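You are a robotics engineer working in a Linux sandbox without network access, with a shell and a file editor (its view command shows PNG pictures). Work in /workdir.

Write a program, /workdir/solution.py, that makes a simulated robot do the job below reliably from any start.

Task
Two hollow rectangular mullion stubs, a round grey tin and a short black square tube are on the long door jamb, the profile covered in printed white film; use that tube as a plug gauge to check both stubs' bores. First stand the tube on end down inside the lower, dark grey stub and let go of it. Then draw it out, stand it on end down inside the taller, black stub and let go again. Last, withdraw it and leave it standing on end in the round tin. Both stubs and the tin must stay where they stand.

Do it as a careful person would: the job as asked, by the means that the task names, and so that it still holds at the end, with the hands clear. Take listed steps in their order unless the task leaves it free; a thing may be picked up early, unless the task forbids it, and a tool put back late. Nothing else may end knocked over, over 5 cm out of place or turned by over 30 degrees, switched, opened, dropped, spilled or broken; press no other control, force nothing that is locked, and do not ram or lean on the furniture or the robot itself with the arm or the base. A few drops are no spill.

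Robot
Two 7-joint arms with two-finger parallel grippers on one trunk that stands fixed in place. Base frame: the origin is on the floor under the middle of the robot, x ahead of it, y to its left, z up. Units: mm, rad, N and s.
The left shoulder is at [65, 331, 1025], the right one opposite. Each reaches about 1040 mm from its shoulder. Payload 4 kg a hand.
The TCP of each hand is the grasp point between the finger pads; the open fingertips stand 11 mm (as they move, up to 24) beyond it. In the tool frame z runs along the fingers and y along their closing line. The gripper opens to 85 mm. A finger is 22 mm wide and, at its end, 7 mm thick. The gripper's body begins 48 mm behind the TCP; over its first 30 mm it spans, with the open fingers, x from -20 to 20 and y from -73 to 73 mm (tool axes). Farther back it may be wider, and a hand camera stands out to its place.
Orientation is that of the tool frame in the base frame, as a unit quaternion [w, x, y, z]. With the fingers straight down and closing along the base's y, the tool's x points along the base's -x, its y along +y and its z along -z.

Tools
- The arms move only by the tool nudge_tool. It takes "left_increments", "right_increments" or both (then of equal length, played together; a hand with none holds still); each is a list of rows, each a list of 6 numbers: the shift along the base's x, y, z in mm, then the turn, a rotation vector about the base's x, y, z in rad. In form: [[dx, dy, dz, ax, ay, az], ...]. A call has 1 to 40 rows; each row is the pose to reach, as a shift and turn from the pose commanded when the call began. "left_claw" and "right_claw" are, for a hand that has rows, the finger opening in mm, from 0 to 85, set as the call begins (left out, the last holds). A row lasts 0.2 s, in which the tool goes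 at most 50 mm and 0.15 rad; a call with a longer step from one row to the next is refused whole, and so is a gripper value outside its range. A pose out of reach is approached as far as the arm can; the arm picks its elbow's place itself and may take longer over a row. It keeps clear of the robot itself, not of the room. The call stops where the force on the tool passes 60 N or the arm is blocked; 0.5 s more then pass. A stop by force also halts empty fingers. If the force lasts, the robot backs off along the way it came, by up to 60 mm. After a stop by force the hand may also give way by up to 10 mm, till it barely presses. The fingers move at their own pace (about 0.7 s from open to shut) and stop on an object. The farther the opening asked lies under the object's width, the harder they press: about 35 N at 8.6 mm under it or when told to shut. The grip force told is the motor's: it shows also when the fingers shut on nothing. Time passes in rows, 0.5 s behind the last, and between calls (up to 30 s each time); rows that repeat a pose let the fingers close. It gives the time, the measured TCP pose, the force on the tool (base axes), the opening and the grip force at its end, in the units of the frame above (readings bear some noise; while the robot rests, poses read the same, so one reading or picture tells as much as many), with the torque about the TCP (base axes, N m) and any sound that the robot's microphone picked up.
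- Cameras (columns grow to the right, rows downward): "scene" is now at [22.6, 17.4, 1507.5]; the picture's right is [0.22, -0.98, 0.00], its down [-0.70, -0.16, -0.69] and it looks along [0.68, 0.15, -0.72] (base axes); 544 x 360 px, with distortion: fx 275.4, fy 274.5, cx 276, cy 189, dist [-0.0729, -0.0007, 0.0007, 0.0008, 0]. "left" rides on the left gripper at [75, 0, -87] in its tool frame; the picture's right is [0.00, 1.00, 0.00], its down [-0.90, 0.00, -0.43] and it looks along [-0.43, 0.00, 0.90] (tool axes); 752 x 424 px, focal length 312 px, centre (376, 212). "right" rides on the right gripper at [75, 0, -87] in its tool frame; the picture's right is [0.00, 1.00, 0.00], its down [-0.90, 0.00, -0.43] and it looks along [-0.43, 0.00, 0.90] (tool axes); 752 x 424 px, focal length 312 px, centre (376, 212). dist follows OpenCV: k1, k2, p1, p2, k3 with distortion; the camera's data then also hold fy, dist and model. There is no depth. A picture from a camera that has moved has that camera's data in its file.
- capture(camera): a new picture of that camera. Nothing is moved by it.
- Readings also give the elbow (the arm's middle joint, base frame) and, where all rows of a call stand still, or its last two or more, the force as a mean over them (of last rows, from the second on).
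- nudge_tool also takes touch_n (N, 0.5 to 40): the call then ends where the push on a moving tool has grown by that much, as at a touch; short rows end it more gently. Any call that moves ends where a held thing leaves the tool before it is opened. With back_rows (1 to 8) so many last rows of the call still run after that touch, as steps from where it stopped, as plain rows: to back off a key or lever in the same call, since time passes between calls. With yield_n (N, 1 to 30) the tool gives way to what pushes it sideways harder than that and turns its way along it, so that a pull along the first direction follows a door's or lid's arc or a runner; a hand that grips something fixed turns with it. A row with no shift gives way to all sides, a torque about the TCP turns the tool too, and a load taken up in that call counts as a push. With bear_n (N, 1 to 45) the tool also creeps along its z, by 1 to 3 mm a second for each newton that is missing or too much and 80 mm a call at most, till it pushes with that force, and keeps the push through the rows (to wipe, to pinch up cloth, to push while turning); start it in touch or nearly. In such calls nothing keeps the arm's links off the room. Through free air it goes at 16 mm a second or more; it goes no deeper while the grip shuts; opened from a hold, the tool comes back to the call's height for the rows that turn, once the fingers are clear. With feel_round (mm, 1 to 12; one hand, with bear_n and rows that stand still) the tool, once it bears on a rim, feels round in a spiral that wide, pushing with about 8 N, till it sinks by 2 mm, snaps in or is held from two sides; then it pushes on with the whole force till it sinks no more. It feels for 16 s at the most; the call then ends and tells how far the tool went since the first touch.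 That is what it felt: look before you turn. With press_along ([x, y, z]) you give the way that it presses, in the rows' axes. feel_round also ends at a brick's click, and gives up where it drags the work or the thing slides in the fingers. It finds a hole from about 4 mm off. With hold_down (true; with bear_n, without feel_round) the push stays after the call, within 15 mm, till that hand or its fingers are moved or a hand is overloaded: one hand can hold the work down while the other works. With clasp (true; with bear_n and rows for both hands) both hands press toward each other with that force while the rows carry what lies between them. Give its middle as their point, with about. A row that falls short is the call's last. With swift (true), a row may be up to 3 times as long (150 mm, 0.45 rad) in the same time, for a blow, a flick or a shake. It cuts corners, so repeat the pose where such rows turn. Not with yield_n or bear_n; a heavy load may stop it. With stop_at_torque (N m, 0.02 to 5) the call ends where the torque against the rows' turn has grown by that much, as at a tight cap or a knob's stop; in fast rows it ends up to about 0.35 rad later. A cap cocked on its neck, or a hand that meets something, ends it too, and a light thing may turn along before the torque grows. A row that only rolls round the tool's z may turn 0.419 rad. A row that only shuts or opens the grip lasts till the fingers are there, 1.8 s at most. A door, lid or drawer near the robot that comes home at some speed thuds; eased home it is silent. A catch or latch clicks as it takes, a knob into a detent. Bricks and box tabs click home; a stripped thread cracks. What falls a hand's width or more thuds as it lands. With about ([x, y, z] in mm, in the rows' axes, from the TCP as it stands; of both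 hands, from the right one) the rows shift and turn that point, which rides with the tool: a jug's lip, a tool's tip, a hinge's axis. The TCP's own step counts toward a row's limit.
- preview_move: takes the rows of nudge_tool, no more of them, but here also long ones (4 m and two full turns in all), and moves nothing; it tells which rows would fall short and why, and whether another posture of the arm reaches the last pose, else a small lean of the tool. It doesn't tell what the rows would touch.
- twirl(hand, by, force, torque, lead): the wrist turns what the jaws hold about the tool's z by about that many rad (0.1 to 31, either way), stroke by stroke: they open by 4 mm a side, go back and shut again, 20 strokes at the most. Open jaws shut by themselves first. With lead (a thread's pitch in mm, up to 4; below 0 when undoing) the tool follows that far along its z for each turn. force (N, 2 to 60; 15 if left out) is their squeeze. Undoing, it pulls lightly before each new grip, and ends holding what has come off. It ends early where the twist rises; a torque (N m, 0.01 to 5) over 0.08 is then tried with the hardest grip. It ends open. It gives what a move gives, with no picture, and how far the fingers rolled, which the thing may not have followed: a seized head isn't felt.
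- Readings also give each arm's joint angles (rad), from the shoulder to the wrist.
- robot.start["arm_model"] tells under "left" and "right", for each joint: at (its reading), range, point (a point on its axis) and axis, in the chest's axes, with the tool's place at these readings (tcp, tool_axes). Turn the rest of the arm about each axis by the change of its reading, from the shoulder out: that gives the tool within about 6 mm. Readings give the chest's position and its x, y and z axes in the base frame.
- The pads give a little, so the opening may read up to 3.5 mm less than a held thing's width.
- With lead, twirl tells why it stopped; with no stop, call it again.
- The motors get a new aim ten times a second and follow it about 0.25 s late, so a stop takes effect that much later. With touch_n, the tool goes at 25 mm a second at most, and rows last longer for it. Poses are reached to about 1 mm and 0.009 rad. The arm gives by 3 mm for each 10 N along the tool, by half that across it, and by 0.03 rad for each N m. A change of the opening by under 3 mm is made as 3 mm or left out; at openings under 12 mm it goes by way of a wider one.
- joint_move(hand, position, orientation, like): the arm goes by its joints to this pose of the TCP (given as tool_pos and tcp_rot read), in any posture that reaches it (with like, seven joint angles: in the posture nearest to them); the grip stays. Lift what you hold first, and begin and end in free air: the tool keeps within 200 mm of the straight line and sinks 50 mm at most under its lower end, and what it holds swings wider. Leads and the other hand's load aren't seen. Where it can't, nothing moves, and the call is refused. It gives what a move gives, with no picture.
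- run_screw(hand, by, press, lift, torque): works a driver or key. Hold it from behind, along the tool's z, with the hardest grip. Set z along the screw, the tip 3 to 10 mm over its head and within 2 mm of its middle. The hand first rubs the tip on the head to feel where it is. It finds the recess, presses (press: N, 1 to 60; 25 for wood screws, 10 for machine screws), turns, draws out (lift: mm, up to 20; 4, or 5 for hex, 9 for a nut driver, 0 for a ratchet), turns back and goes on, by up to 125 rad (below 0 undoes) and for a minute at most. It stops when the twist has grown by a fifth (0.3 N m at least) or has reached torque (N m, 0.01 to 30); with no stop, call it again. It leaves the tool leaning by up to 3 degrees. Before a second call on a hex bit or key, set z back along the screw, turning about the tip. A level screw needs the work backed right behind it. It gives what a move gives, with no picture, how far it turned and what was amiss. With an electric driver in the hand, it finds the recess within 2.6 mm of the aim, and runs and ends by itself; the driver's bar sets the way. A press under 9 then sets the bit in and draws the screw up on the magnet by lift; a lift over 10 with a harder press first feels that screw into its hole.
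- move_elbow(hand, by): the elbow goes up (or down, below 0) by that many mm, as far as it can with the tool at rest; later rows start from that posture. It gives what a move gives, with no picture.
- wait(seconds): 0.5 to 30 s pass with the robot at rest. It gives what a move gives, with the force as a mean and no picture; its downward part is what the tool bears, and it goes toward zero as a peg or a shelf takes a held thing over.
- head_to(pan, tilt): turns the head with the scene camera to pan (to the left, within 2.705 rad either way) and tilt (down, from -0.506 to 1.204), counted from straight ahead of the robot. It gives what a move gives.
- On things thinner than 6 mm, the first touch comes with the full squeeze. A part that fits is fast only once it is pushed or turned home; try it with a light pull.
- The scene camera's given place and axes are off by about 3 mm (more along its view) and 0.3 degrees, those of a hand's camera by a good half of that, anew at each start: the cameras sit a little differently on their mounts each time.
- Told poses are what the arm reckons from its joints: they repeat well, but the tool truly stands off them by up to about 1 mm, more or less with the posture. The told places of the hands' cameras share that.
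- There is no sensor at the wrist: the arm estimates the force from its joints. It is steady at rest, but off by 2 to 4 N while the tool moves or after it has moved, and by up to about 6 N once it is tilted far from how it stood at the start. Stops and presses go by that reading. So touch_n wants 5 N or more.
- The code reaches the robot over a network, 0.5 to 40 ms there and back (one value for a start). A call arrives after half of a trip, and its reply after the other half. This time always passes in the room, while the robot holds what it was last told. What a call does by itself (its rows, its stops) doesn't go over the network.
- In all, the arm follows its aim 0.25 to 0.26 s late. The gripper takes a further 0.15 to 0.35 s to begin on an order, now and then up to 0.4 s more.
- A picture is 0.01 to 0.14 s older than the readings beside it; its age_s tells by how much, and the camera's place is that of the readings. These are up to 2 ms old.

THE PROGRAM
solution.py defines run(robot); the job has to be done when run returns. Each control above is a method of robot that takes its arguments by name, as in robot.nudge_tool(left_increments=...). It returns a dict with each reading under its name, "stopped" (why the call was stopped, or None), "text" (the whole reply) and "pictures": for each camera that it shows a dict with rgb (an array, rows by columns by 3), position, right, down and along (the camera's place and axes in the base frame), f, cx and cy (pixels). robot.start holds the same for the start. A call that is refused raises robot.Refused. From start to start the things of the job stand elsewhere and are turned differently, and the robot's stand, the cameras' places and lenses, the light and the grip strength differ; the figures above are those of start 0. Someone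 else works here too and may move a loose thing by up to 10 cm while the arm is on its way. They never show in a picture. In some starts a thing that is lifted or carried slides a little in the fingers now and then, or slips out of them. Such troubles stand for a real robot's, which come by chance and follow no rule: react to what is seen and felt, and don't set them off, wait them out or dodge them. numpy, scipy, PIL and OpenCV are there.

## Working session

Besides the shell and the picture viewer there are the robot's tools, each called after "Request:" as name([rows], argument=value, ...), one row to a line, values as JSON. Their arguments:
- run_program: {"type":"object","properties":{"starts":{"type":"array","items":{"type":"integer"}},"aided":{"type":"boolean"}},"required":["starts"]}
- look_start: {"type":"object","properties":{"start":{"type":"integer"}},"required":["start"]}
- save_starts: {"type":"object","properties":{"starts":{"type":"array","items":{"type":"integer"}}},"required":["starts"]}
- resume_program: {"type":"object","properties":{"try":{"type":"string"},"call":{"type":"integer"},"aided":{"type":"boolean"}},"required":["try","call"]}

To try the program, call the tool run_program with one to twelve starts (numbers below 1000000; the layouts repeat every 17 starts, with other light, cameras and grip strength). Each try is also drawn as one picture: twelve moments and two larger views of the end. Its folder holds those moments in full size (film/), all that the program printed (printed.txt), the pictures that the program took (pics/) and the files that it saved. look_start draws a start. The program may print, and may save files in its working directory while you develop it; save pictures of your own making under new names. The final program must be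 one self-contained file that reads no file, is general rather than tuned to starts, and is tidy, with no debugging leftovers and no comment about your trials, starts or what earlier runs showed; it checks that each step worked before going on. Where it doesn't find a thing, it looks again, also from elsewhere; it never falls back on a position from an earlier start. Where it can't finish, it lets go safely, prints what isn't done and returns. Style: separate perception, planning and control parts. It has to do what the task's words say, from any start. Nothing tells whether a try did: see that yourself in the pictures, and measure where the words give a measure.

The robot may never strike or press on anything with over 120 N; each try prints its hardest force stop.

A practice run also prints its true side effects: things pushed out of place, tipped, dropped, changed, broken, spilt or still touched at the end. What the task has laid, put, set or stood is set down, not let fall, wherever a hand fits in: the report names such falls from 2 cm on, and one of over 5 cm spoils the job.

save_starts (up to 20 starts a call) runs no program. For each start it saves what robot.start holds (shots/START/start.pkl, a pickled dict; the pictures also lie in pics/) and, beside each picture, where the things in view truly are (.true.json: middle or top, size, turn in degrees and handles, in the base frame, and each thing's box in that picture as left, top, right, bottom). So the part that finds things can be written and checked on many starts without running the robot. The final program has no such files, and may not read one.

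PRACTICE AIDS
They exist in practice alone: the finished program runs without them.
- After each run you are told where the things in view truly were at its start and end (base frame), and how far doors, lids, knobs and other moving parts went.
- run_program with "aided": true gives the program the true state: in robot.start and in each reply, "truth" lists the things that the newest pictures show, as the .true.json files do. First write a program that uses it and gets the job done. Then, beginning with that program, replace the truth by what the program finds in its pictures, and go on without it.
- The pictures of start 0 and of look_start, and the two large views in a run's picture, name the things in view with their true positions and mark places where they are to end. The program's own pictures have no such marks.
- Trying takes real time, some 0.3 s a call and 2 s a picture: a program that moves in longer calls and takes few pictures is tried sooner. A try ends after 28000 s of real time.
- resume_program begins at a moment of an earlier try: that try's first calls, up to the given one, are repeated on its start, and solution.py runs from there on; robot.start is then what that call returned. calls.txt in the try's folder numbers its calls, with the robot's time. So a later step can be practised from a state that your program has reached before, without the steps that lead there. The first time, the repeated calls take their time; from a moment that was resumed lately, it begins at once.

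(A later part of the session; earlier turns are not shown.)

View /workdir/tmp/left0.png

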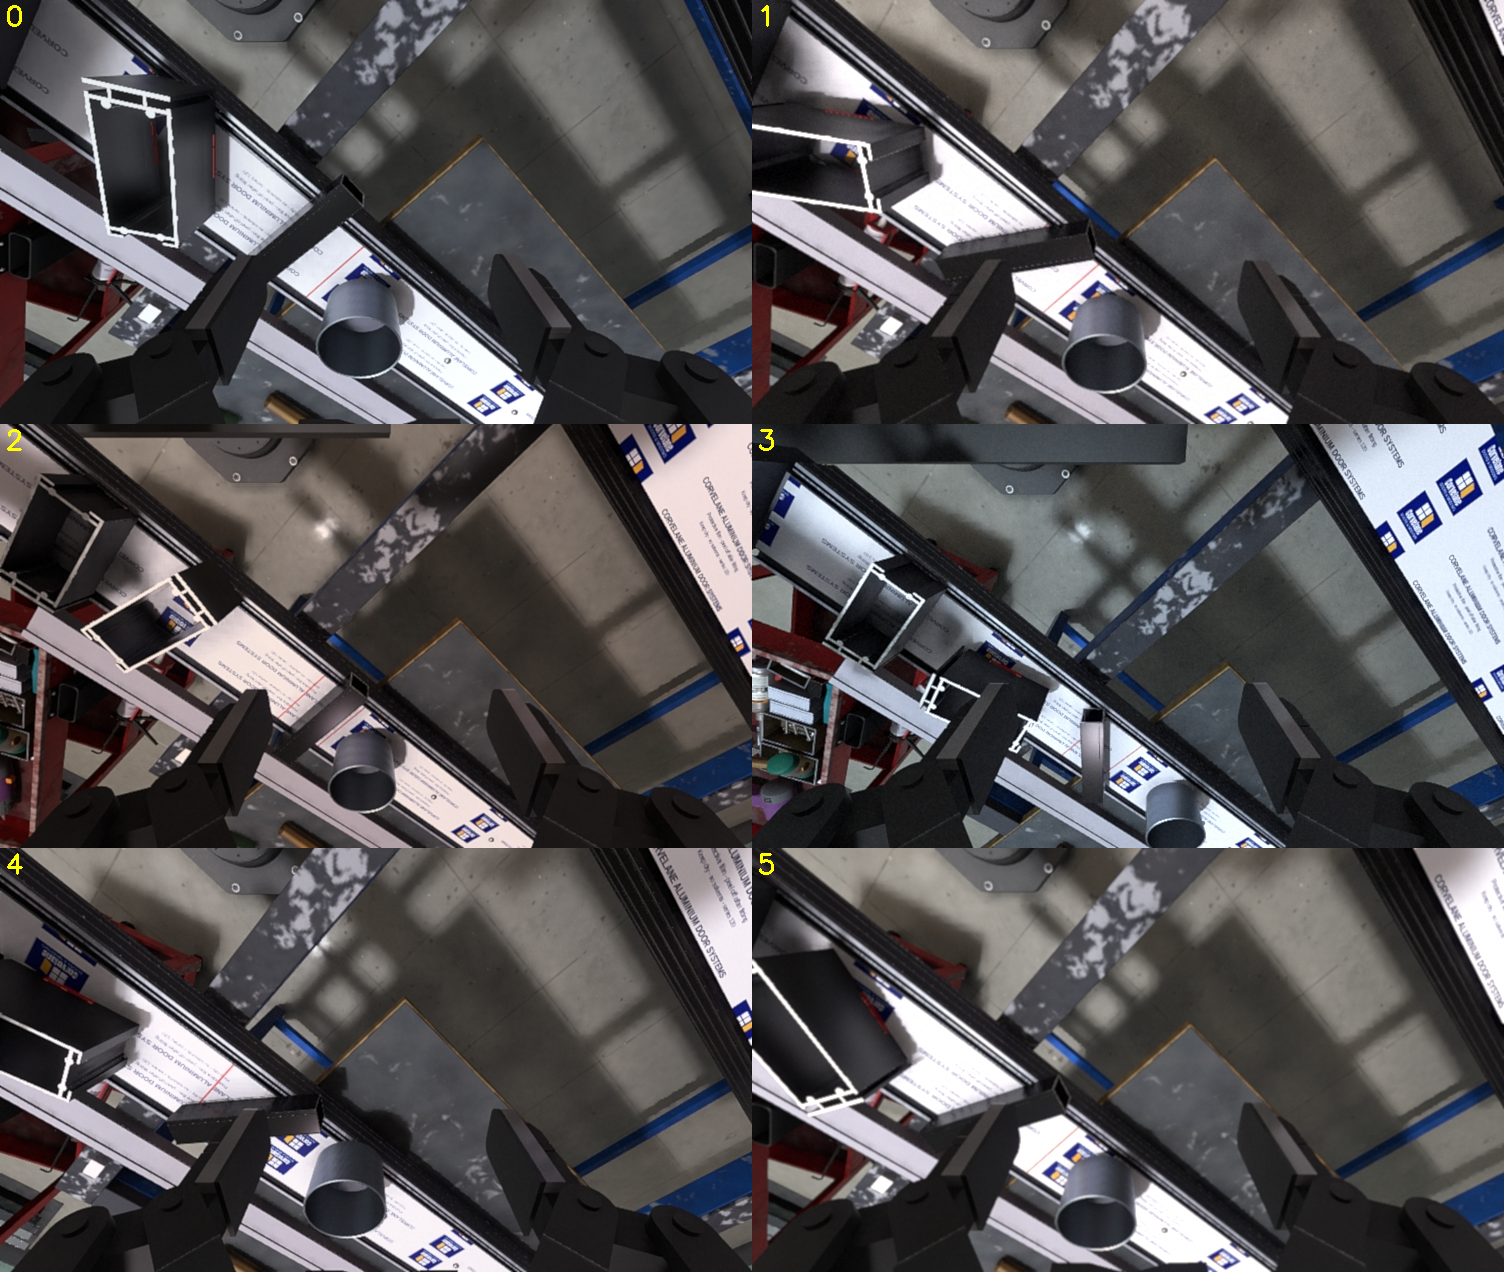

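View /workdir/tmp/scene0.png

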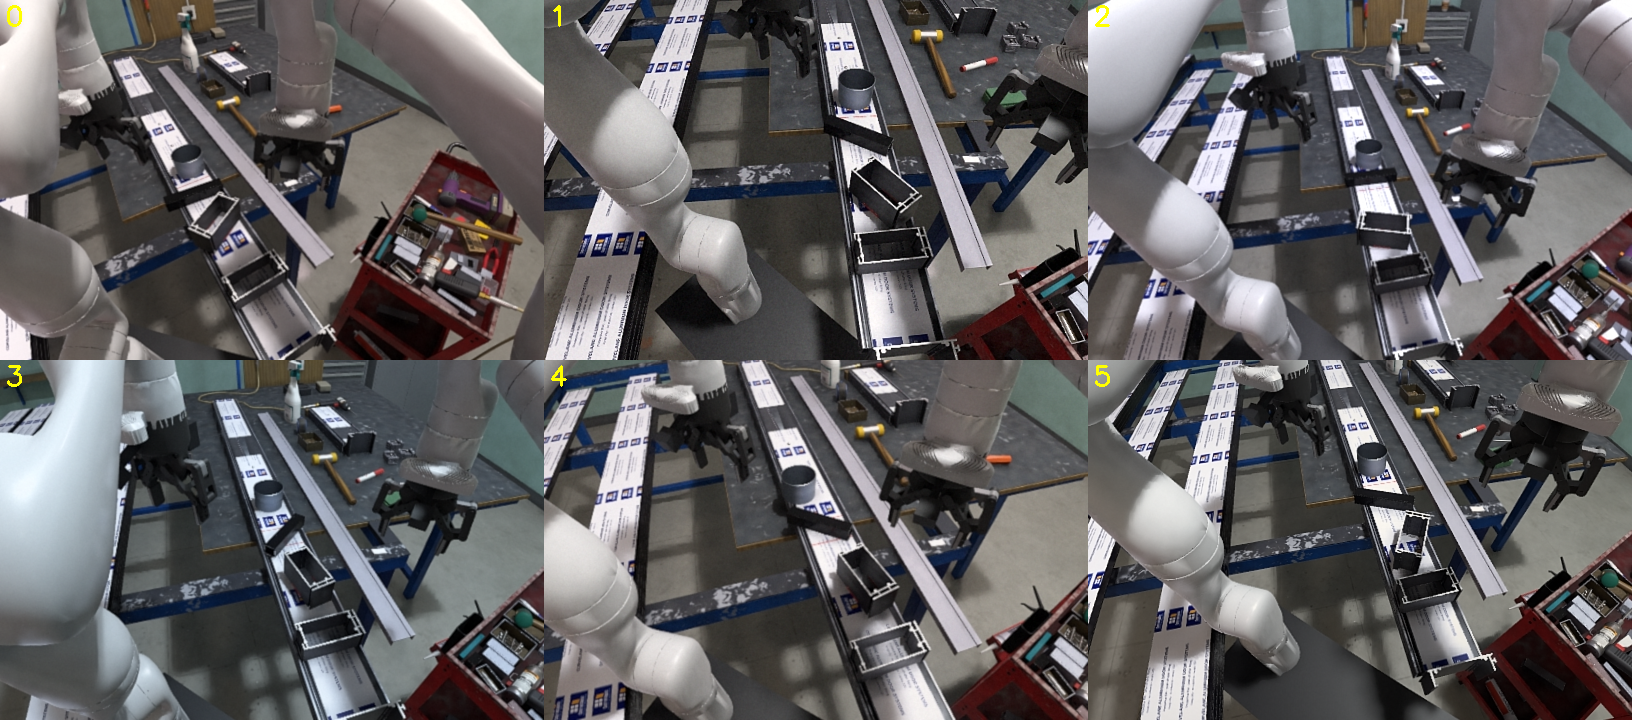

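View /workdir/tmp/left1.png

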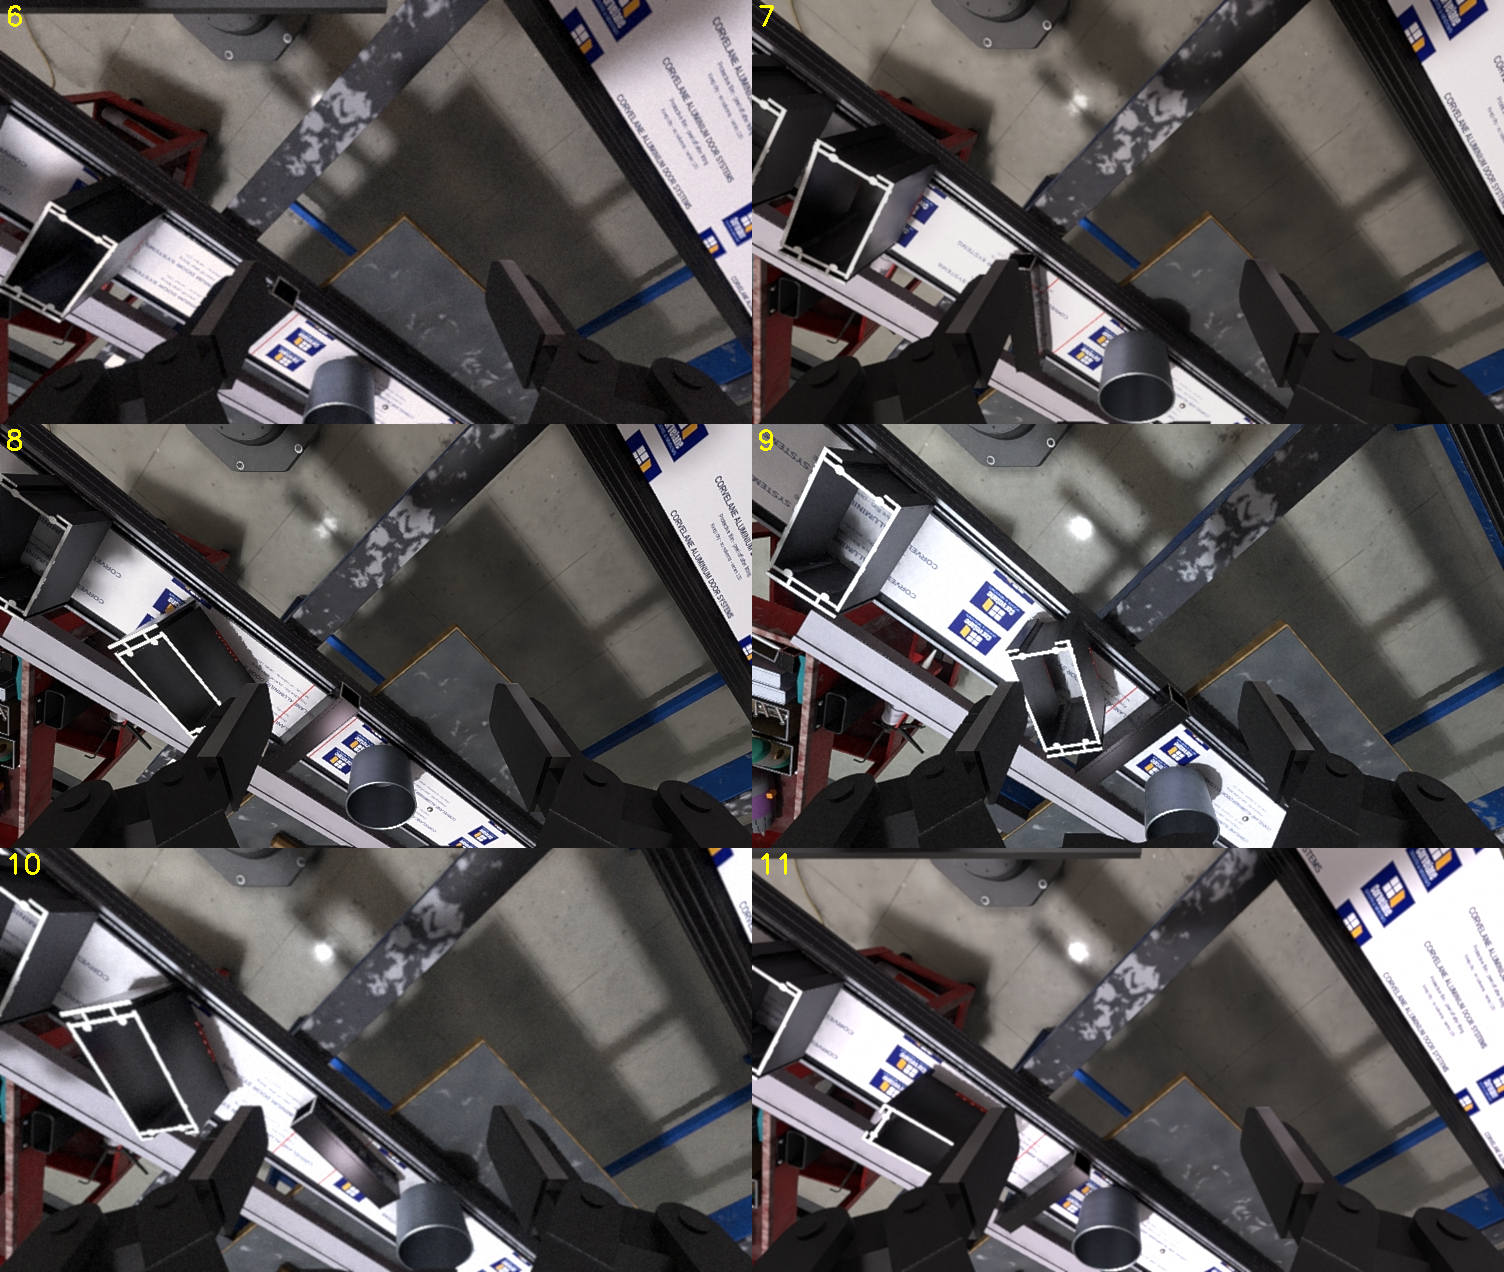

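View /workdir/tmp/left2.png

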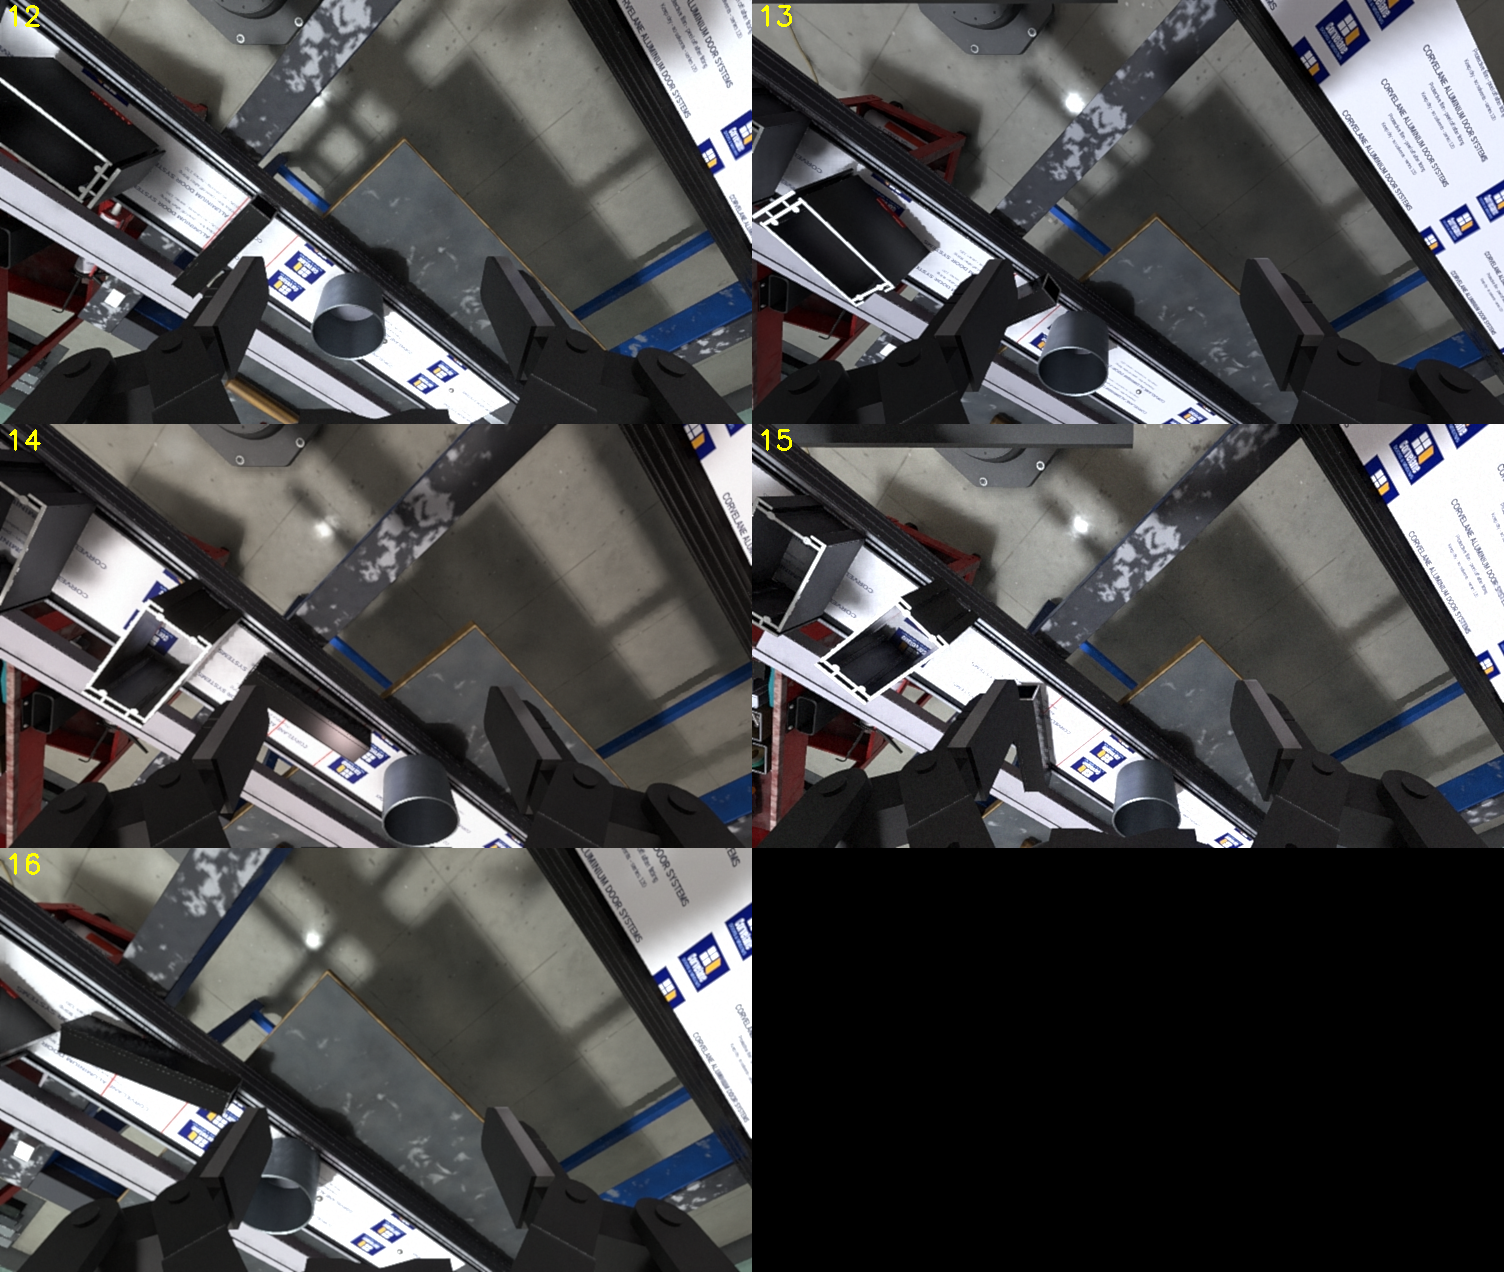

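```bash
mkdir -p /workdir/dev && cd /workdir/dev && cat > kin0.py <<'E'
import numpy as np, pickle, json
from scipy.spatial.transform import Rotation as Rot
class Arm:
    def __init__(s, start, hand):
        m=start['arm_model'][hand]
        C=np.array(start['chest axes']).T; c=np.array(start['chest position'])
        s.at=np.array(m['at']); s.lo,s.hi=np.array(m['range']).T
        s.pt=np.array(m['point'])@C.T+c; s.ax=np.array(m['axis'])@C.T
        s.ax/=np.linalg.norm(s.ax,axis=1)[:,None]
        s.tcp=C@np.array(m['tcp'])+c; s.R=Rot.from_matrix(C@np.array(m['tool_axes']).T).as_matrix()
    def fk(s,q):
        n=len(q); R=np.tile(np.eye(3),(n,1,1)); t=np.zeros((n,3)); P=[];A=[]
        for i in range(7):
            P.append(R@s.pt[i]+t); A.append(R@s.ax[i])
            Ri=Rot.from_rotvec((q[:,i]-s.at[i])[:,None]*s.ax[i]).as_matrix()
            t=t+np.einsum('nij,nj->ni',R,s.pt[i]-Ri@s.pt[i]); R=R@Ri
        return R@s.tcp+t, R@s.R, np.stack(P,1), np.stack(A,1)
    def ik(s,p,Rt,q,it=60):
        q=q.copy(); mid=(s.lo+s.hi)/2; half=(s.hi-s.lo)/2
        for k in range(it):
            x,R,P,A=s.fk(q)
            e=np.hstack([(p-x)/300,Rot.from_matrix(Rt@R.transpose(0,2,1)).as_rotvec()])
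            J=np.concatenate([np.cross(A,x[:,None]-P)/300,A],2).transpose(0,2,1)
            Ji=J.transpose(0,2,1)@np.linalg.inv(J@J.transpose(0,2,1)+0.003*np.eye(6))
            g=-0.3*((q-mid)/half)**7*(k<it-8)
            dq=np.einsum('nij,nj->ni',Ji,e-np.einsum('nij,nj->ni',J,g))+g
            dq*=np.minimum(1,0.4/np.abs(dq).max(1,keepdims=True).clip(1e-9))
            q=np.clip(q+dq,s.lo,s.hi)
        x,R,P,A=s.fk(q)
        err=np.linalg.norm(p-x,axis=1)+300*Rot.from_matrix(Rt@R.transpose(0,2,1)).magnitude()
        return q,err,np.minimum(q-s.lo,s.hi-q).min(1),P
def truth(s):
    T={}
    for c in('left','right','scene'):
        for t in json.load(open(f'/workdir/shots/{s}/pics/000_{c}.true.json'))['things']:
            T.setdefault(t['name']+('_top' if 'top' in t else ''),t)
    return T
def start(s): return pickle.load(open(f'/workdir/shots/{s}/start.pkl','rb'))
def lean(az,tilt,side):
    # wrist lies toward azimuth az; side=+1: camera on upper side
    h=np.array([np.cos(az),np.sin(az),0]); z=-np.cos(tilt)*np.array([0,0,1.])-np.sin(tilt)*h
    x=side*(np.sin(tilt)*np.array([0,0,1.])-np.cos(tilt)*h)
    return np.column_stack([x,np.cross(z,x),z])
if __name__=='__main__':
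    for s in range(17): print(s,start(s)['left_joint angles'],start(s)['right_joint angles'])
    st=start(0); a=Arm(st,'left'); rng=np.random.default_rng(0)
    for name,p in (('tube near',(440,300,1003)),('tube far',(545,400,1003)),('stub near',(252,112,1085)),('stub',(252,41,1085)),('stub',(322,182,1085)),('stub near hi',(252,112,1160))):
        print(name,p)
        for tilt in(0,20,30,40,50,60,70):
            row=[]
            for az in range(0,360,22):
                R=lean(np.radians(az),np.radians(tilt),1)
                q0=a.at+rng.normal(0,0.8,(24,7)); q0=np.clip(q0,a.lo,a.hi)
                q,e,m,P=a.ik(np.tile(p,(24,1)).astype(float),np.tile(R,(24,1,1)),q0)
                ok=(e<3)&(P[:,3,2]>1200)
                row.append(f'{m[ok].max():.2f}' if ok.any() else ' -- ')
            print(tilt,' '.join(row))
E
python3 kin0.py
```

```text
0 [1.293, 0.234, 1.92, 1.494, -0.225, 1.724, -2.539] [0.932, 0.478, 0.084, 0.831, -0.04, 1.833, 2.274]
1 [-0.471, -0.033, -0.147, 1.492, -0.005, 1.681, -2.817] [0.836, 0.424, 0.0, 0.836, 0.0, 1.881, 2.304]
2 [-0.428, -0.056, -0.009, 1.358, 0.0, 1.84, -2.724] [0.913, 0.51, 0.0, 0.78, 0.0, 1.852, 2.229]
3 [-1.381, -0.297, -0.717, 1.421, -0.206, 1.937, -2.532] [0.742, 0.637, -0.007, 0.553, 0.002, 1.951, 2.396]
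4 [-0.295, -0.021, -0.009, 1.484, 0.0, 1.679, -2.855] [0.885, 0.471, 0.003, 0.843, -0.003, 1.826, 2.257]
5 [-0.319, -0.014, -0.045, 1.477, 0.0, 1.679, -2.868] [0.841, 0.436, 0.038, 0.719, -0.019, 1.984, 2.328]
6 [-0.813, -0.086, -0.325, 1.536, -0.028, 1.684, -2.655] [0.731, 0.684, -0.138, 0.471, 0.096, 1.988, 2.34]
7 [-0.328, -0.033, -0.017, 1.494, -0.002, 1.681, -2.831] [0.796, 0.696, 0.072, 0.44, -0.049, 2.005, 2.384]
8 [-0.11, -0.023, 0.182, 1.393, 0.003, 1.77, -2.848] [0.902, 0.478, 0.026, 0.831, -0.012, 1.833, 2.258]
9 [-0.195, 0.0, 0.045, 1.463, 0.0, 1.679, -2.901] [0.935, 0.485, 0.082, 0.819, -0.04, 1.838, 2.269]
10 [-0.136, 0.016, 0.073, 1.447, -0.002, 1.679, -2.932] [0.661, 0.555, -0.075, 0.703, 0.04, 1.881, 2.428]
11 [-0.791, -0.068, -0.325, 1.442, -0.023, 1.765, -2.681] [0.82, 0.457, -0.007, 0.632, 0.003, 2.049, 2.318]
12 [-0.056, -0.007, 0.213, 1.351, 0.0, 1.796, -2.871] [0.759, 0.675, -0.016, 0.485, 0.01, 1.983, 2.372]
13 [-0.176, -0.017, 0.335, 1.363, 0.005, 1.794, -2.634] [0.922, 0.513, 0.014, 0.775, -0.009, 1.854, 2.231]
14 [-0.223, 0.003, 0.014, 1.459, 0.002, 1.677, -2.908] [0.901, 0.531, -0.023, 0.663, 0.012, 1.948, 2.225]
15 [-1.0, -0.096, -0.433, 1.463, -0.04, 1.765, -2.587] [0.873, 0.503, -0.037, 0.698, 0.019, 1.939, 2.244]
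16 [-0.065, 0.12, 0.49, 1.346, -0.059, 1.691, -2.597] [0.899, 0.445, 0.061, 0.885, -0.03, 1.815, 2.292]
tube near (440, 300, 1003)
0 0.57 0.61 0.64 0.75 0.75 0.76 0.76 0.79 0.77 0.76 0.80 0.80 0.76 0.76 0.77 0.75 0.59
20 0.26 0.49 0.53 0.70 0.74 0.63 0.52 0.45 0.44 0.48 0.53 0.63 0.76 0.72 0.57 0.45 0.29
30 0.12 0.24 0.42 0.65 0.74 0.57 0.43 0.31 0.28 0.36 0.44 0.59 0.76 0.66 0.44 0.28 0.15
40  --  0.06 0.35 0.51 0.74 0.51 0.32 0.16 0.12 0.19 0.36 0.58 0.75 0.59 0.34 0.14 0.01
50  --  0.01 0.25 0.53 0.74 0.48 0.22 0.01  --  0.04 0.28 0.49 0.76 0.53 0.24 0.00  -- 
60  --   --  0.11 0.50 0.44 0.45 0.14  --   --   --  0.16 0.47 0.76 0.48 0.14  --   -- 
70  --   --   --  0.40 0.43 0.44 0.10  --   --   --  0.11 0.45 0.77 0.43  --   --   -- 
tube far (545, 400, 1003)
0 0.49 0.39 0.12 0.76 0.66 0.76 0.71 0.75 0.76 0.76 0.74 0.74 0.72 0.74 0.76 0.65 0.62
20 0.16 0.14  --  0.28 0.64 0.68 0.93 0.79 0.74 0.75 0.80 0.90 0.88 0.69 0.50 0.35 0.20
30  --   --   --  0.31 0.51 0.89 0.80 0.65 0.55 0.57 0.64 0.79 0.93 0.65 0.38 0.15  -- 
40  --   --   --  0.21 0.57 0.93 0.71 0.50 0.38 0.38 0.50 0.74 0.95 0.62 0.27  --   -- 
50  --   --   --  0.10 0.54 0.95 0.65 0.38 0.21 0.23 0.36 0.62 0.92 0.58 0.17  --   -- 
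60  --   --   --   --  0.31 0.93 0.59 0.28 0.11 0.10 0.27 0.59 0.90 0.56  --   --   -- 
70  --   --   --   --  0.38 0.92 0.56 0.24  --   --  0.18 0.49 0.89 0.44  --   --   -- 
stub near (252, 112, 1085)
0 0.14 0.37 0.34 0.63 0.63 0.63 0.63 0.63 0.63 0.63 0.63 0.63 0.63 0.51 0.38 0.37 0.18
20 0.38  --  0.66 0.62 0.55 0.50 0.50 0.50 0.57 0.66 0.57 0.51 0.42 0.35 0.28 0.19 0.29
30 0.30  --  0.67 0.56 0.45 0.37 0.35 0.40 0.49 0.59 0.61 0.49 0.34 0.22 0.11 0.01 0.20
40  --  0.47 0.66 0.40 0.38 0.24 0.21 0.26 0.40 0.56 0.62 0.46 0.26 0.10  --   --   -- 
50 0.00 0.46 0.65 0.44 0.25 0.12 0.06 0.14 0.30 0.49 0.69 0.45 0.20 0.00  --   --  0.13
60 0.16 0.44 0.28 0.38 0.16  --   --  0.01 0.22 0.45 0.69 0.44 0.16  --   --   --   -- 
70  --  0.23  --  0.35 0.06  --   --   --  0.11 0.37 0.67 0.44 0.14  --   --   --   -- 
stub (252, 41, 1085)
0 0.14 0.14  --  0.35 0.62 0.63 0.63 0.63 0.63 0.63 0.63 0.63 0.63 0.54 0.35 0.25 0.12
20 0.05 0.22 0.60 0.70 0.63 0.59 0.62 0.65 0.73 0.69 0.59 0.46 0.34 0.24 0.13 0.04 0.38
30  --   --   --  0.62 0.50 0.45 0.44 0.50 0.63 0.68 0.59 0.40 0.23 0.09 0.00  --   -- 
40 0.24 0.34 0.49  --  0.38 0.29 0.29 0.38 0.55 0.64 0.60 0.34 0.12  --   --   --   -- 
50  --   --  0.55  --  0.26 0.15 0.14 0.26 0.44 0.69 0.61 0.30 0.03  --   --   --   -- 
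60 0.04 0.25  --  0.39 0.14  --   --  0.14 0.36 0.61 0.62 0.27  --   --   --   --   -- 
70  --  0.19 0.60  --  0.03  --   --  0.02 0.31 0.56 0.62 0.26  --   --   --   --   -- 
stub (322, 182, 1085)
0 0.25 0.60 0.62 0.61 0.63 0.63 0.63 0.63 0.63 0.63 0.63 0.63 0.63 0.63 0.48 0.40 0.29
20 0.06 0.40 0.52 0.67 0.63 0.55 0.51 0.50 0.54 0.59 0.70 0.64 0.51 0.41 0.33 0.18 0.09
30  --  0.33 0.51 0.68  --  0.45 0.38 0.36 0.41 0.50 0.64 0.64 0.47 0.31 0.18 0.06  -- 
40  --  0.27 0.50 0.67 0.48 0.36 0.26 0.22 0.28 0.43 0.60 0.66 0.43 0.22 0.06  --   -- 
50  --   --   --  0.39 0.43 0.24 0.11 0.08 0.16 0.34 0.52 0.69 0.41 0.16  --   --   -- 
60  --  0.19 0.25 0.43 0.38 0.14  --   --  0.04 0.23 0.50 0.69 0.39 0.11  --   --   -- 
70  --  0.05 0.28 0.58 0.34 0.04  --   --   --  0.18 0.41 0.67 0.39 0.08  --   --   -- 
stub near hi (252, 112, 1160)
0 0.00 0.19 0.39 0.39 0.39 0.39 0.39 0.39 0.39 0.39 0.39 0.39 0.39 0.36 0.22 0.15 0.05
20  --  0.23 0.43 0.55 0.65 0.71 0.69 0.71 0.60 0.45 0.42 0.30 0.20 0.11 0.06  --  0.14
30 0.09 0.29  --  0.64 0.67 0.60 0.58 0.63 0.67 0.50 0.45 0.29 0.12  --   --   --  0.02
40 0.08  --  0.52 0.70 0.57 0.48 0.45 0.49 0.61 0.63 0.50 0.28 0.07  --   --   --   -- 
50 0.05  --  0.13 0.63 0.46 0.35 0.30 0.37 0.50 0.53 0.56 0.30 0.04  --   --   --   -- 
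60 0.05  --   --  0.54 0.34 0.20 0.15 0.22 0.40 0.30 0.62 0.33 0.04  --   --   --   -- 
70 0.07 0.38 0.46 0.46 0.15 0.06  --  0.09 0.29 0.29 0.56 0.37 0.05  --   --   --   -- 
```

```bash
cd /workdir && cat > solution.py <<'E'
import numpy as np, pickle, time
from scipy.spatial.transform import Rotation as Rot
UP=np.array([0,0,1.])
def lean(az,tilt,side):
    h=np.array([np.cos(az),np.sin(az),0]); z=-np.cos(tilt)*UP-np.sin(tilt)*h
    x=side*(np.sin(tilt)*UP-np.cos(tilt)*h)
    return np.column_stack([x,np.cross(z,x),z])
class C:
    def __init__(s,robot): s.r=robot; s.last=dict(robot.start); s.n=0
    def pose(s,h):
        q=s.last[h+'_tcp_rot']; return np.array(s.last[h+'_tool_pos']),Rot.from_quat(q[1:]+q[:1]).as_matrix()
    def rows(s,h,way,step=35,turn=0.11):
        p0,R0=s.pose(h); p,R=p0,R0; out=[]
        for p1,R1 in way:
            rv=Rot.from_matrix(R1@R.T).as_rotvec()
            n=max(1,int(np.ceil(max(np.linalg.norm(p1-p)/step,np.linalg.norm(rv)/turn))))
            for k in range(1,n+1):
                out.append(list(p+(p1-p)*k/n-p0)+list(Rot.from_matrix(Rot.from_rotvec(rv*k/n).as_matrix()@R@R0.T).as_rotvec()))
            p,R=p1,R1
        return [[float(v) for v in r] for r in out]
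    def go(s,h,way,claw=None,step=35,turn=0.11,**k):
        rows=s.rows(h,way,step,turn)
        if claw is not None:k[h+'_claw']=claw
        r=s.r.nudge_tool(**{h+'_increments':rows},**k); s.take(r,'go')
        print('   err',np.round(s.pose(h)[0]-way[-1][0],1),round(Rot.from_matrix(s.pose(h)[1]@way[-1][1].T).magnitude(),3),len(rows))
        return r
    def take(s,r,tag):
        s.last.update(r); print('==',tag,r['stopped'],list(r.get('pictures',{})),{k:r.get(k) for k in('time','left_tool_pos','left_wrist_force','left_gripper_width','left_grasp_force','left_joint angles')})
    def cap(s,c):
        r=s.r.capture(camera=c); s.last.update(r)
        print('cap',c,r['time'] if 'time' in r else None,[t for t in r.get('truth',[]) if 'tube' in t['name']] if isinstance(r.get('truth'),list) else r.get('truth'))
        return r
def run(robot):
    c=C(robot); print(robot.start['truth'])
    print([m for m in dir(robot) if not m.startswith('_')])
    r=c.go('right',[(np.array([330,-130,1230.]),lean(np.radians(180),0,-1))]); print(r['text']); print(r.keys())
    r=c.cap('right'); print(r['text']); print(r.keys())
    tube=np.array([443,326,1004.]); az=np.radians(310); a=np.array([np.cos(az),np.sin(az),0])
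    Rp=lean(az,np.radians(45),1); pp=tube+30*a
    Rq=lean(np.radians(46),np.radians(45),-1); pq=np.array([252,112,1080.])+14*np.array([np.cos(np.radians(46)),np.sin(np.radians(46)),0])
    r=robot.preview_move(left_increments=c.rows('left',[(pp+150*UP,Rp),(pp,Rp),(pp+150*UP,Rp),(pq+80*UP,Rq),(pq,Rq)],200,0.5)); print(r)
    for azs in (45,135,225,315):
        Rs=lean(np.radians(azs),np.radians(25),1)
        r=robot.preview_move(left_increments=c.rows('left',[(np.array([420,270,1280.]),Rs)],200,0.5)); print(azs,r['text'])
    q=Rot.from_matrix(Rp).as_quat()
    try:
        r=robot.joint_move(hand='left',position=list(map(float,pp+150*UP)),orientation=[float(q[3])]+list(map(float,q[:3]))); c.take(r,'jm'); print(r['text'])
    except robot.Refused as e: print('refused',e); return
    c.cap('left')
    r=robot.preview_move(left_increments=c.rows('left',[(pp,Rp),(pp+150*UP,Rp),(pq+80*UP,Rq),(pq,Rq)],200,0.5)); print(r['text'])
    c.go('left',[(pp+60*UP,Rp)],claw=56); c.cap('left')
    c.go('left',[(pp,Rp)],step=5,touch_n=8); c.cap('left')
    r=c.go('left',[c.pose('left')],claw=0); print(r['text'])
    c.go('left',[(pp+120*UP,Rp)],step=20); c.cap('left'); c.cap('scene')
    c.go('left',[(pq+80*UP,Rq)]); c.cap('left'); c.cap('scene'); c.cap('right')
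    r=c.go('left',[(pq-10*UP,Rq)],step=4,touch_n=6); print(r['text']); c.cap('left'); c.cap('scene')
    c.go('left',[c.pose('left')],claw=60); c.cap('left')
    c.go('left',[(pq+110*UP,Rq)]); c.cap('left')
    Rv=lean(np.radians(46),0,-1)
    c.go('left',[(np.array([252,112,1190.]),Rv)]); c.cap('left'); c.cap('scene')
E
```

```text
(no output)
```

Request:
run_program(starts=[0], aided=true)

```text
start 0: the program ran to its end; ended at 2 s after 8 calls; force stops 0; side effects: none; picture: runs/002_start0/film.png
truly, at the start (base frame, mm): square tube offcut middle [443.0, 326.0, 990.0], turned 40.0 degrees; short mullion stub bore top [252.0, 112.0, 975.0], turned -44.0 degrees; black mullion stub bore top [365.0, 230.0, 975.0], turned 167.0 degrees; scrap tin top [547.0, 387.0, 979.0], turned 136.0 degrees; short mullion stub middle [255.0, 109.0, 997.0], turned -44.0 degrees; black mullion stub middle [361.0, 231.0, 1007.0], turned 167.0 degrees; scrap tin middle [547.0, 387.0, 1005.0], turned 136.0 degrees; jamb end channel middle [160.0, 16.0, 959.0], slid to 7.0 (shut 0.0, open 20.0); white wedge middle [594.0, 99.0, 935.0], turned -45.0 degrees; front jamb screw middle [636.0, 495.0, 964.0], turned -45.0 degrees
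truly, at the end (base frame, mm): square tube offcut middle [443.0, 326.0, 990.0], turned 40.0 degrees; short mullion stub bore top [252.0, 112.0, 975.0], turned -44.0 degrees; black mullion stub bore top [365.0, 230.0, 975.0], turned 167.0 degrees; scrap tin top [547.0, 387.0, 979.0], turned 136.0 degrees; black mullion stub middle [361.0, 231.0, 1007.0], turned 167.0 degrees; scrap tin middle [547.0, 387.0, 1005.0], turned 136.0 degrees; short mullion stub middle [255.0, 109.0, 997.0], turned -44.0 degrees; jamb end channel middle [160.0, 16.0, 959.0], slid to 7.0 (shut 0.0, open 20.0); front jamb screw middle [636.0, 495.0, 964.0], turned -45.0 degrees; short black offcut middle [464.0, -203.0, 812.0], turned 61.0 degrees; driver bit middle [431.0, -243.0, 810.0], turned 49.0 degrees; white wedge middle [594.0, 99.0, 935.0], turned -45.0 degrees
truly, parts that move: jamb end channel slides from 0 (shut) to 20 (open) mm: 7 at the start, 7 to 7 on the way, 7 at the end
 is at the shoulder); short by 45.0 mm and 0.367 rad; another posture of the arm reaches the last pose)', 'truth': [{'name': 'square tube offcut', 'centre': [443.0, 326.0, 990.0], 'size': [30.0, 150.0, 30.0], 'yaw': 40.0, 'tilt': 0, 'foot_top_z': [975.0, 1005.0]}, {'name': 'short mullion stub bore', 'top': [252.0, 112.0, 975.0], 'size': [94.0, 48.0], 'yaw': -44.0}, {'name': 'black mullion stub bore', 'top': [365.0, 230.0, 975.0], 'size': [94.0, 48.0], 'yaw': 167.0}, {'name': 'scrap tin', 'top': [547.0, 387.0, 979.0], 'size': [56.0, 56.0], 'yaw': 136.0}, {'name': 'black mullion stub', 'centre': [361.0, 231.0, 1007.0], 'size': [116.0, 54.0, 65.0], 'yaw': 167.0, 'tilt': 0, 'foot_top_z': [975.0, 1040.0]}, {'name': 'scrap tin', 'centre': [547.0, 387.0, 1005.0], 'size': [86.0, 84.0, 60.0], 'yaw': 136.0, 'tilt':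 0, 'foot_top_z': [975.0, 1035.0]}, {'name': 'short mullion stub', 'centre': [255.0, 109.0, 997.0], 'size': [116.0, 54.0, 45.0], 'yaw': -44.0, 'tilt': 0, 'foot_top_z': [975.0, 1020.0]}, {'name': 'jamb end channel', 'centre': [160.0, 16.0, 959.0], 'moves': 'slides', 'axis': [-0.71, -0.71, 0.0], 'now': 7.0, 'shut_open': [0.0, 20.0]}, {'name': 'front jamb screw', 'centre': [636.0, 495.0, 964.0], 'size': [9.0, 9.0, 28.0], 'yaw': -45.0, 'tilt': 0, 'foot_top_z': [950.0, 979.0]}, {'name': 'short black offcut', 'centre': [464.0, -203.0, 812.0], 'size': [22.0, 36.0, 50.0], 'yaw': 61.0, 'tilt': 0, 'foot_top_z': [787.0, 837.0]}, {'name': 'driver bit', 'centre': [431.0, -243.0, 810.0], 'size': [50.0, 6.0, 6.0], 'yaw': 49.0, 'tilt': 0, 'foot_top_z': [807.0, 813.0]}, {'name': 'white wedge', 'centre': [594.0, 99.0, 935.0], 'size': [40.0, 18.0, 10.0], 'yaw': -45.0, 'tilt': 0, 'foot_top_z': [930.0, 940.0]}], 'pictures': {}}
45 left hand would fall short: row 1, 2 (row 1: joint 6, 7 at its end (1 is at the shoulder); short by 16.0 mm and 0.087 rad; no clear posture reaches the last pose from here; it does with the tool turned by [-0.175, -0.175, 0.105] rad about the base axes)
135 left hand would fall short: row 2, 3, 4, 5 (row 2: joint 6, 7 at its end (1 is at the shoulder); short by 16.0 mm and 0.192 rad; another posture of the arm reaches the last pose)
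225 every row is in reach
315 left hand would fall short: row 2 (row 2: joint 6 at its end (1 is at the shoulder); short by 90.0 mm and 0.436 rad; no clear posture reaches the last pose from here; it does with the tool turned by [0.332, -0.332, -0.227] rad about the base axes)
refused it found no way there; nothing moved
```

```bash
cd /workdir && ls -R runs/002_start0; cut -c1-700 runs/002_start0/printed.txt; cat runs/002_start0/calls.txt | cut -c1-300
```

```text
runs/002_start0:
calls.txt
film
film.png
pics
printed.txt
solution.py

runs/002_start0/film:
00_0s.png
01_0s.png
02_0s.png
03_0s.png
04_0s.png
05_0s.png
06_2s.png
07_2s.png
08_2s.png
09_2s.png
10_2s.png
11_2s.png

runs/002_start0/pics:
000_left.json
000_left.png
000_right.json
000_right.png
000_scene.json
000_scene.png
002_right.json
002_right.png
[{'name': 'square tube offcut', 'centre': [443.0, 326.0, 990.0], 'size': [30.0, 150.0, 30.0], 'yaw': 40.0, 'tilt': 0, 'foot_top_z': [975.0, 1005.0]}, {'name': 'short mullion stub bore', 'top': [252.0, 112.0, 975.0], 'size': [94.0, 48.0], 'yaw': -44.0}, {'name': 'black mullion stub bore', 'top': [365.0, 230.0, 975.0], 'size': [94.0, 48.0], 'yaw': 167.0}, {'name': 'scrap tin', 'top': [547.0, 387.0, 979.0], 'size': [56.0, 56.0], 'yaw': 136.0}, {'name': 'short mullion stub', 'centre': [255.0, 109.0, 997.0], 'size': [116.0, 54.0, 45.0], 'yaw': -44.0, 'tilt': 0, 'foot_top_z': [975.0, 1020.0]}, {'name': 'black mullion stub', 'centre': [361.0, 231.0, 1007.0], 'size': [116.0, 54.0, 65.0], 'yaw': 167.
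['Refused', 'start']
== go None [] {'time': 1.9, 'left_tool_pos': [362.4, 403.9, 1170.2], 'left_wrist_force': [0.3, -1.1, 0.8], 'left_gripper_width': 85.0, 'left_grasp_force': 0.1, 'left_joint angles': [1.293, 0.234, 1.92, 1.494, -0.225, 1.726, -2.539]}
   err [-0.4 -0.6  0.1] 0.004 6
time: 1.9
left_tool_pos: [362.4, 403.9, 1170.2]
left_tcp_rot: [0.001, 0.001, 1.0, -0.001]
left_wrist_force: [0.3, -1.1, 0.8]
left_torque: [0.06, -0.03, -0.03]
left_gripper_width: 85.0
left_grasp_force: 0.1
left_joint angles: [1.293, 0.234, 1.92, 1.494, -0.225, 1.726, -2.539]
left_elbow: [101.9, 234.9, 1433.0]
right_tool_pos: [329.6, -130.6, 1230.1]
right_tcp_rot: [0.001, 0.0, 1.0, 0.002]
right_wrist_force: [0.7, 1.0, -0.6]
right_torque: [-0.21, 0.02, -0.15]
right_gripper_width: 85.0
right_grasp_force: 0.1
right_joint angles: [0.719, 0.08, 0.099, 1.183, -0.01, 1.876, 2.519]
right_elbow: [88.9, -311.0, 1444.0]
right joints allow a turn about the tool's z of: [5.585, -0.524]
chest position: [-0.1, 0.0, 1024.8]
chest axes: [[1.0, -0.0001, 0.0], [0.0001, 1.0, 0.0], [0.0, 0.0, 1.0]]
head pan, tilt: [0.218, 0.803]
dict_keys(['stopped', 'text', 'time', 'left_tool_pos', 'left_tcp_rot', 'left_wrist_force', 'left_torque', 'left_gripper_width', 'left_grasp_force', 'left_joint angles', 'left_elbow', 'right_tool_pos', 'right_tcp_rot', 'right_wrist_force', 'right_torque', 'right_gripper_width', 'right_grasp_force', 'right_joint angles', 'right_elbow', "right joints allow a turn about the tool's z of", 'chest position', 'chest axes', 'head pan, tilt', 'truth', 'pictures'])
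cap right None [{'name': 'square tube offcut', 'centre': [443.0, 326.0, 990.0], 'size': [30.0, 150.0, 30.0], 'yaw': 40.0, 'tilt': 0, 'foot_top_z': [975.0, 1005.0]}]
taken
dict_keys(['stopped', 'text', 'taken', 'truth', 'pictures'])
{'stopped': None, 'text': 'left hand would fall short: row 3, 5, 6 (row 3: joint 6 at its end (1 is at the shoulder); short by 45.0 mm and 0.367 rad; another posture of the arm reaches the last pose)', 'left hand would fall short': 'row 3, 5, 6 (row 3: joint 6 at its end (1 is at the shoulder); short by 45.0 mm and 0.367 rad; another posture of the arm reaches the last pose)', 'truth': [{'name': 'square tube offcut', 'centre': [443.0, 326.0, 990.0], 'size': [30.0, 150.0, 30.0], 'yaw': 40.0, 'tilt': 0, 'foot_top_z': [975.0, 1005.0]}, {'name': 'short mullion stub bore', 'top': [252.0, 112.0, 975.0], 'size': [94.0, 48.0], 'yaw': -44.0}, {'name': 'black mullion stub bore', 'top': [365.0, 230.0, 
45 left hand would fall short: row 1, 2 (row 1: joint 6, 7 at its end (1 is at the shoulder); short by 16.0 mm and 0.087 rad; no clear posture reaches the last pose from here; it does with the tool turned by [-0.175, -0.175, 0.105] rad about the base axes)
135 left hand would fall short: row 2, 3, 4, 5 (row 2: joint 6, 7 at its end (1 is at the shoulder); short by 16.0 mm and 0.192 rad; another posture of the arm reaches the last pose)
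225 every row is in reach
315 left hand would fall short: row 2 (row 2: joint 6 at its end (1 is at the shoulder); short by 90.0 mm and 0.436 rad; no clear posture reaches the last pose from here; it does with the tool turned by [0.332, -0.332, -0.227] rad about the base axes)
refused it found no way there; nothing moved
1 1.9 s nudge_tool
2 1.9 s capture
3 1.9 s preview_move
4 1.9 s preview_move
5 1.9 s preview_move
6 1.9 s preview_move
7 1.9 s preview_move
```

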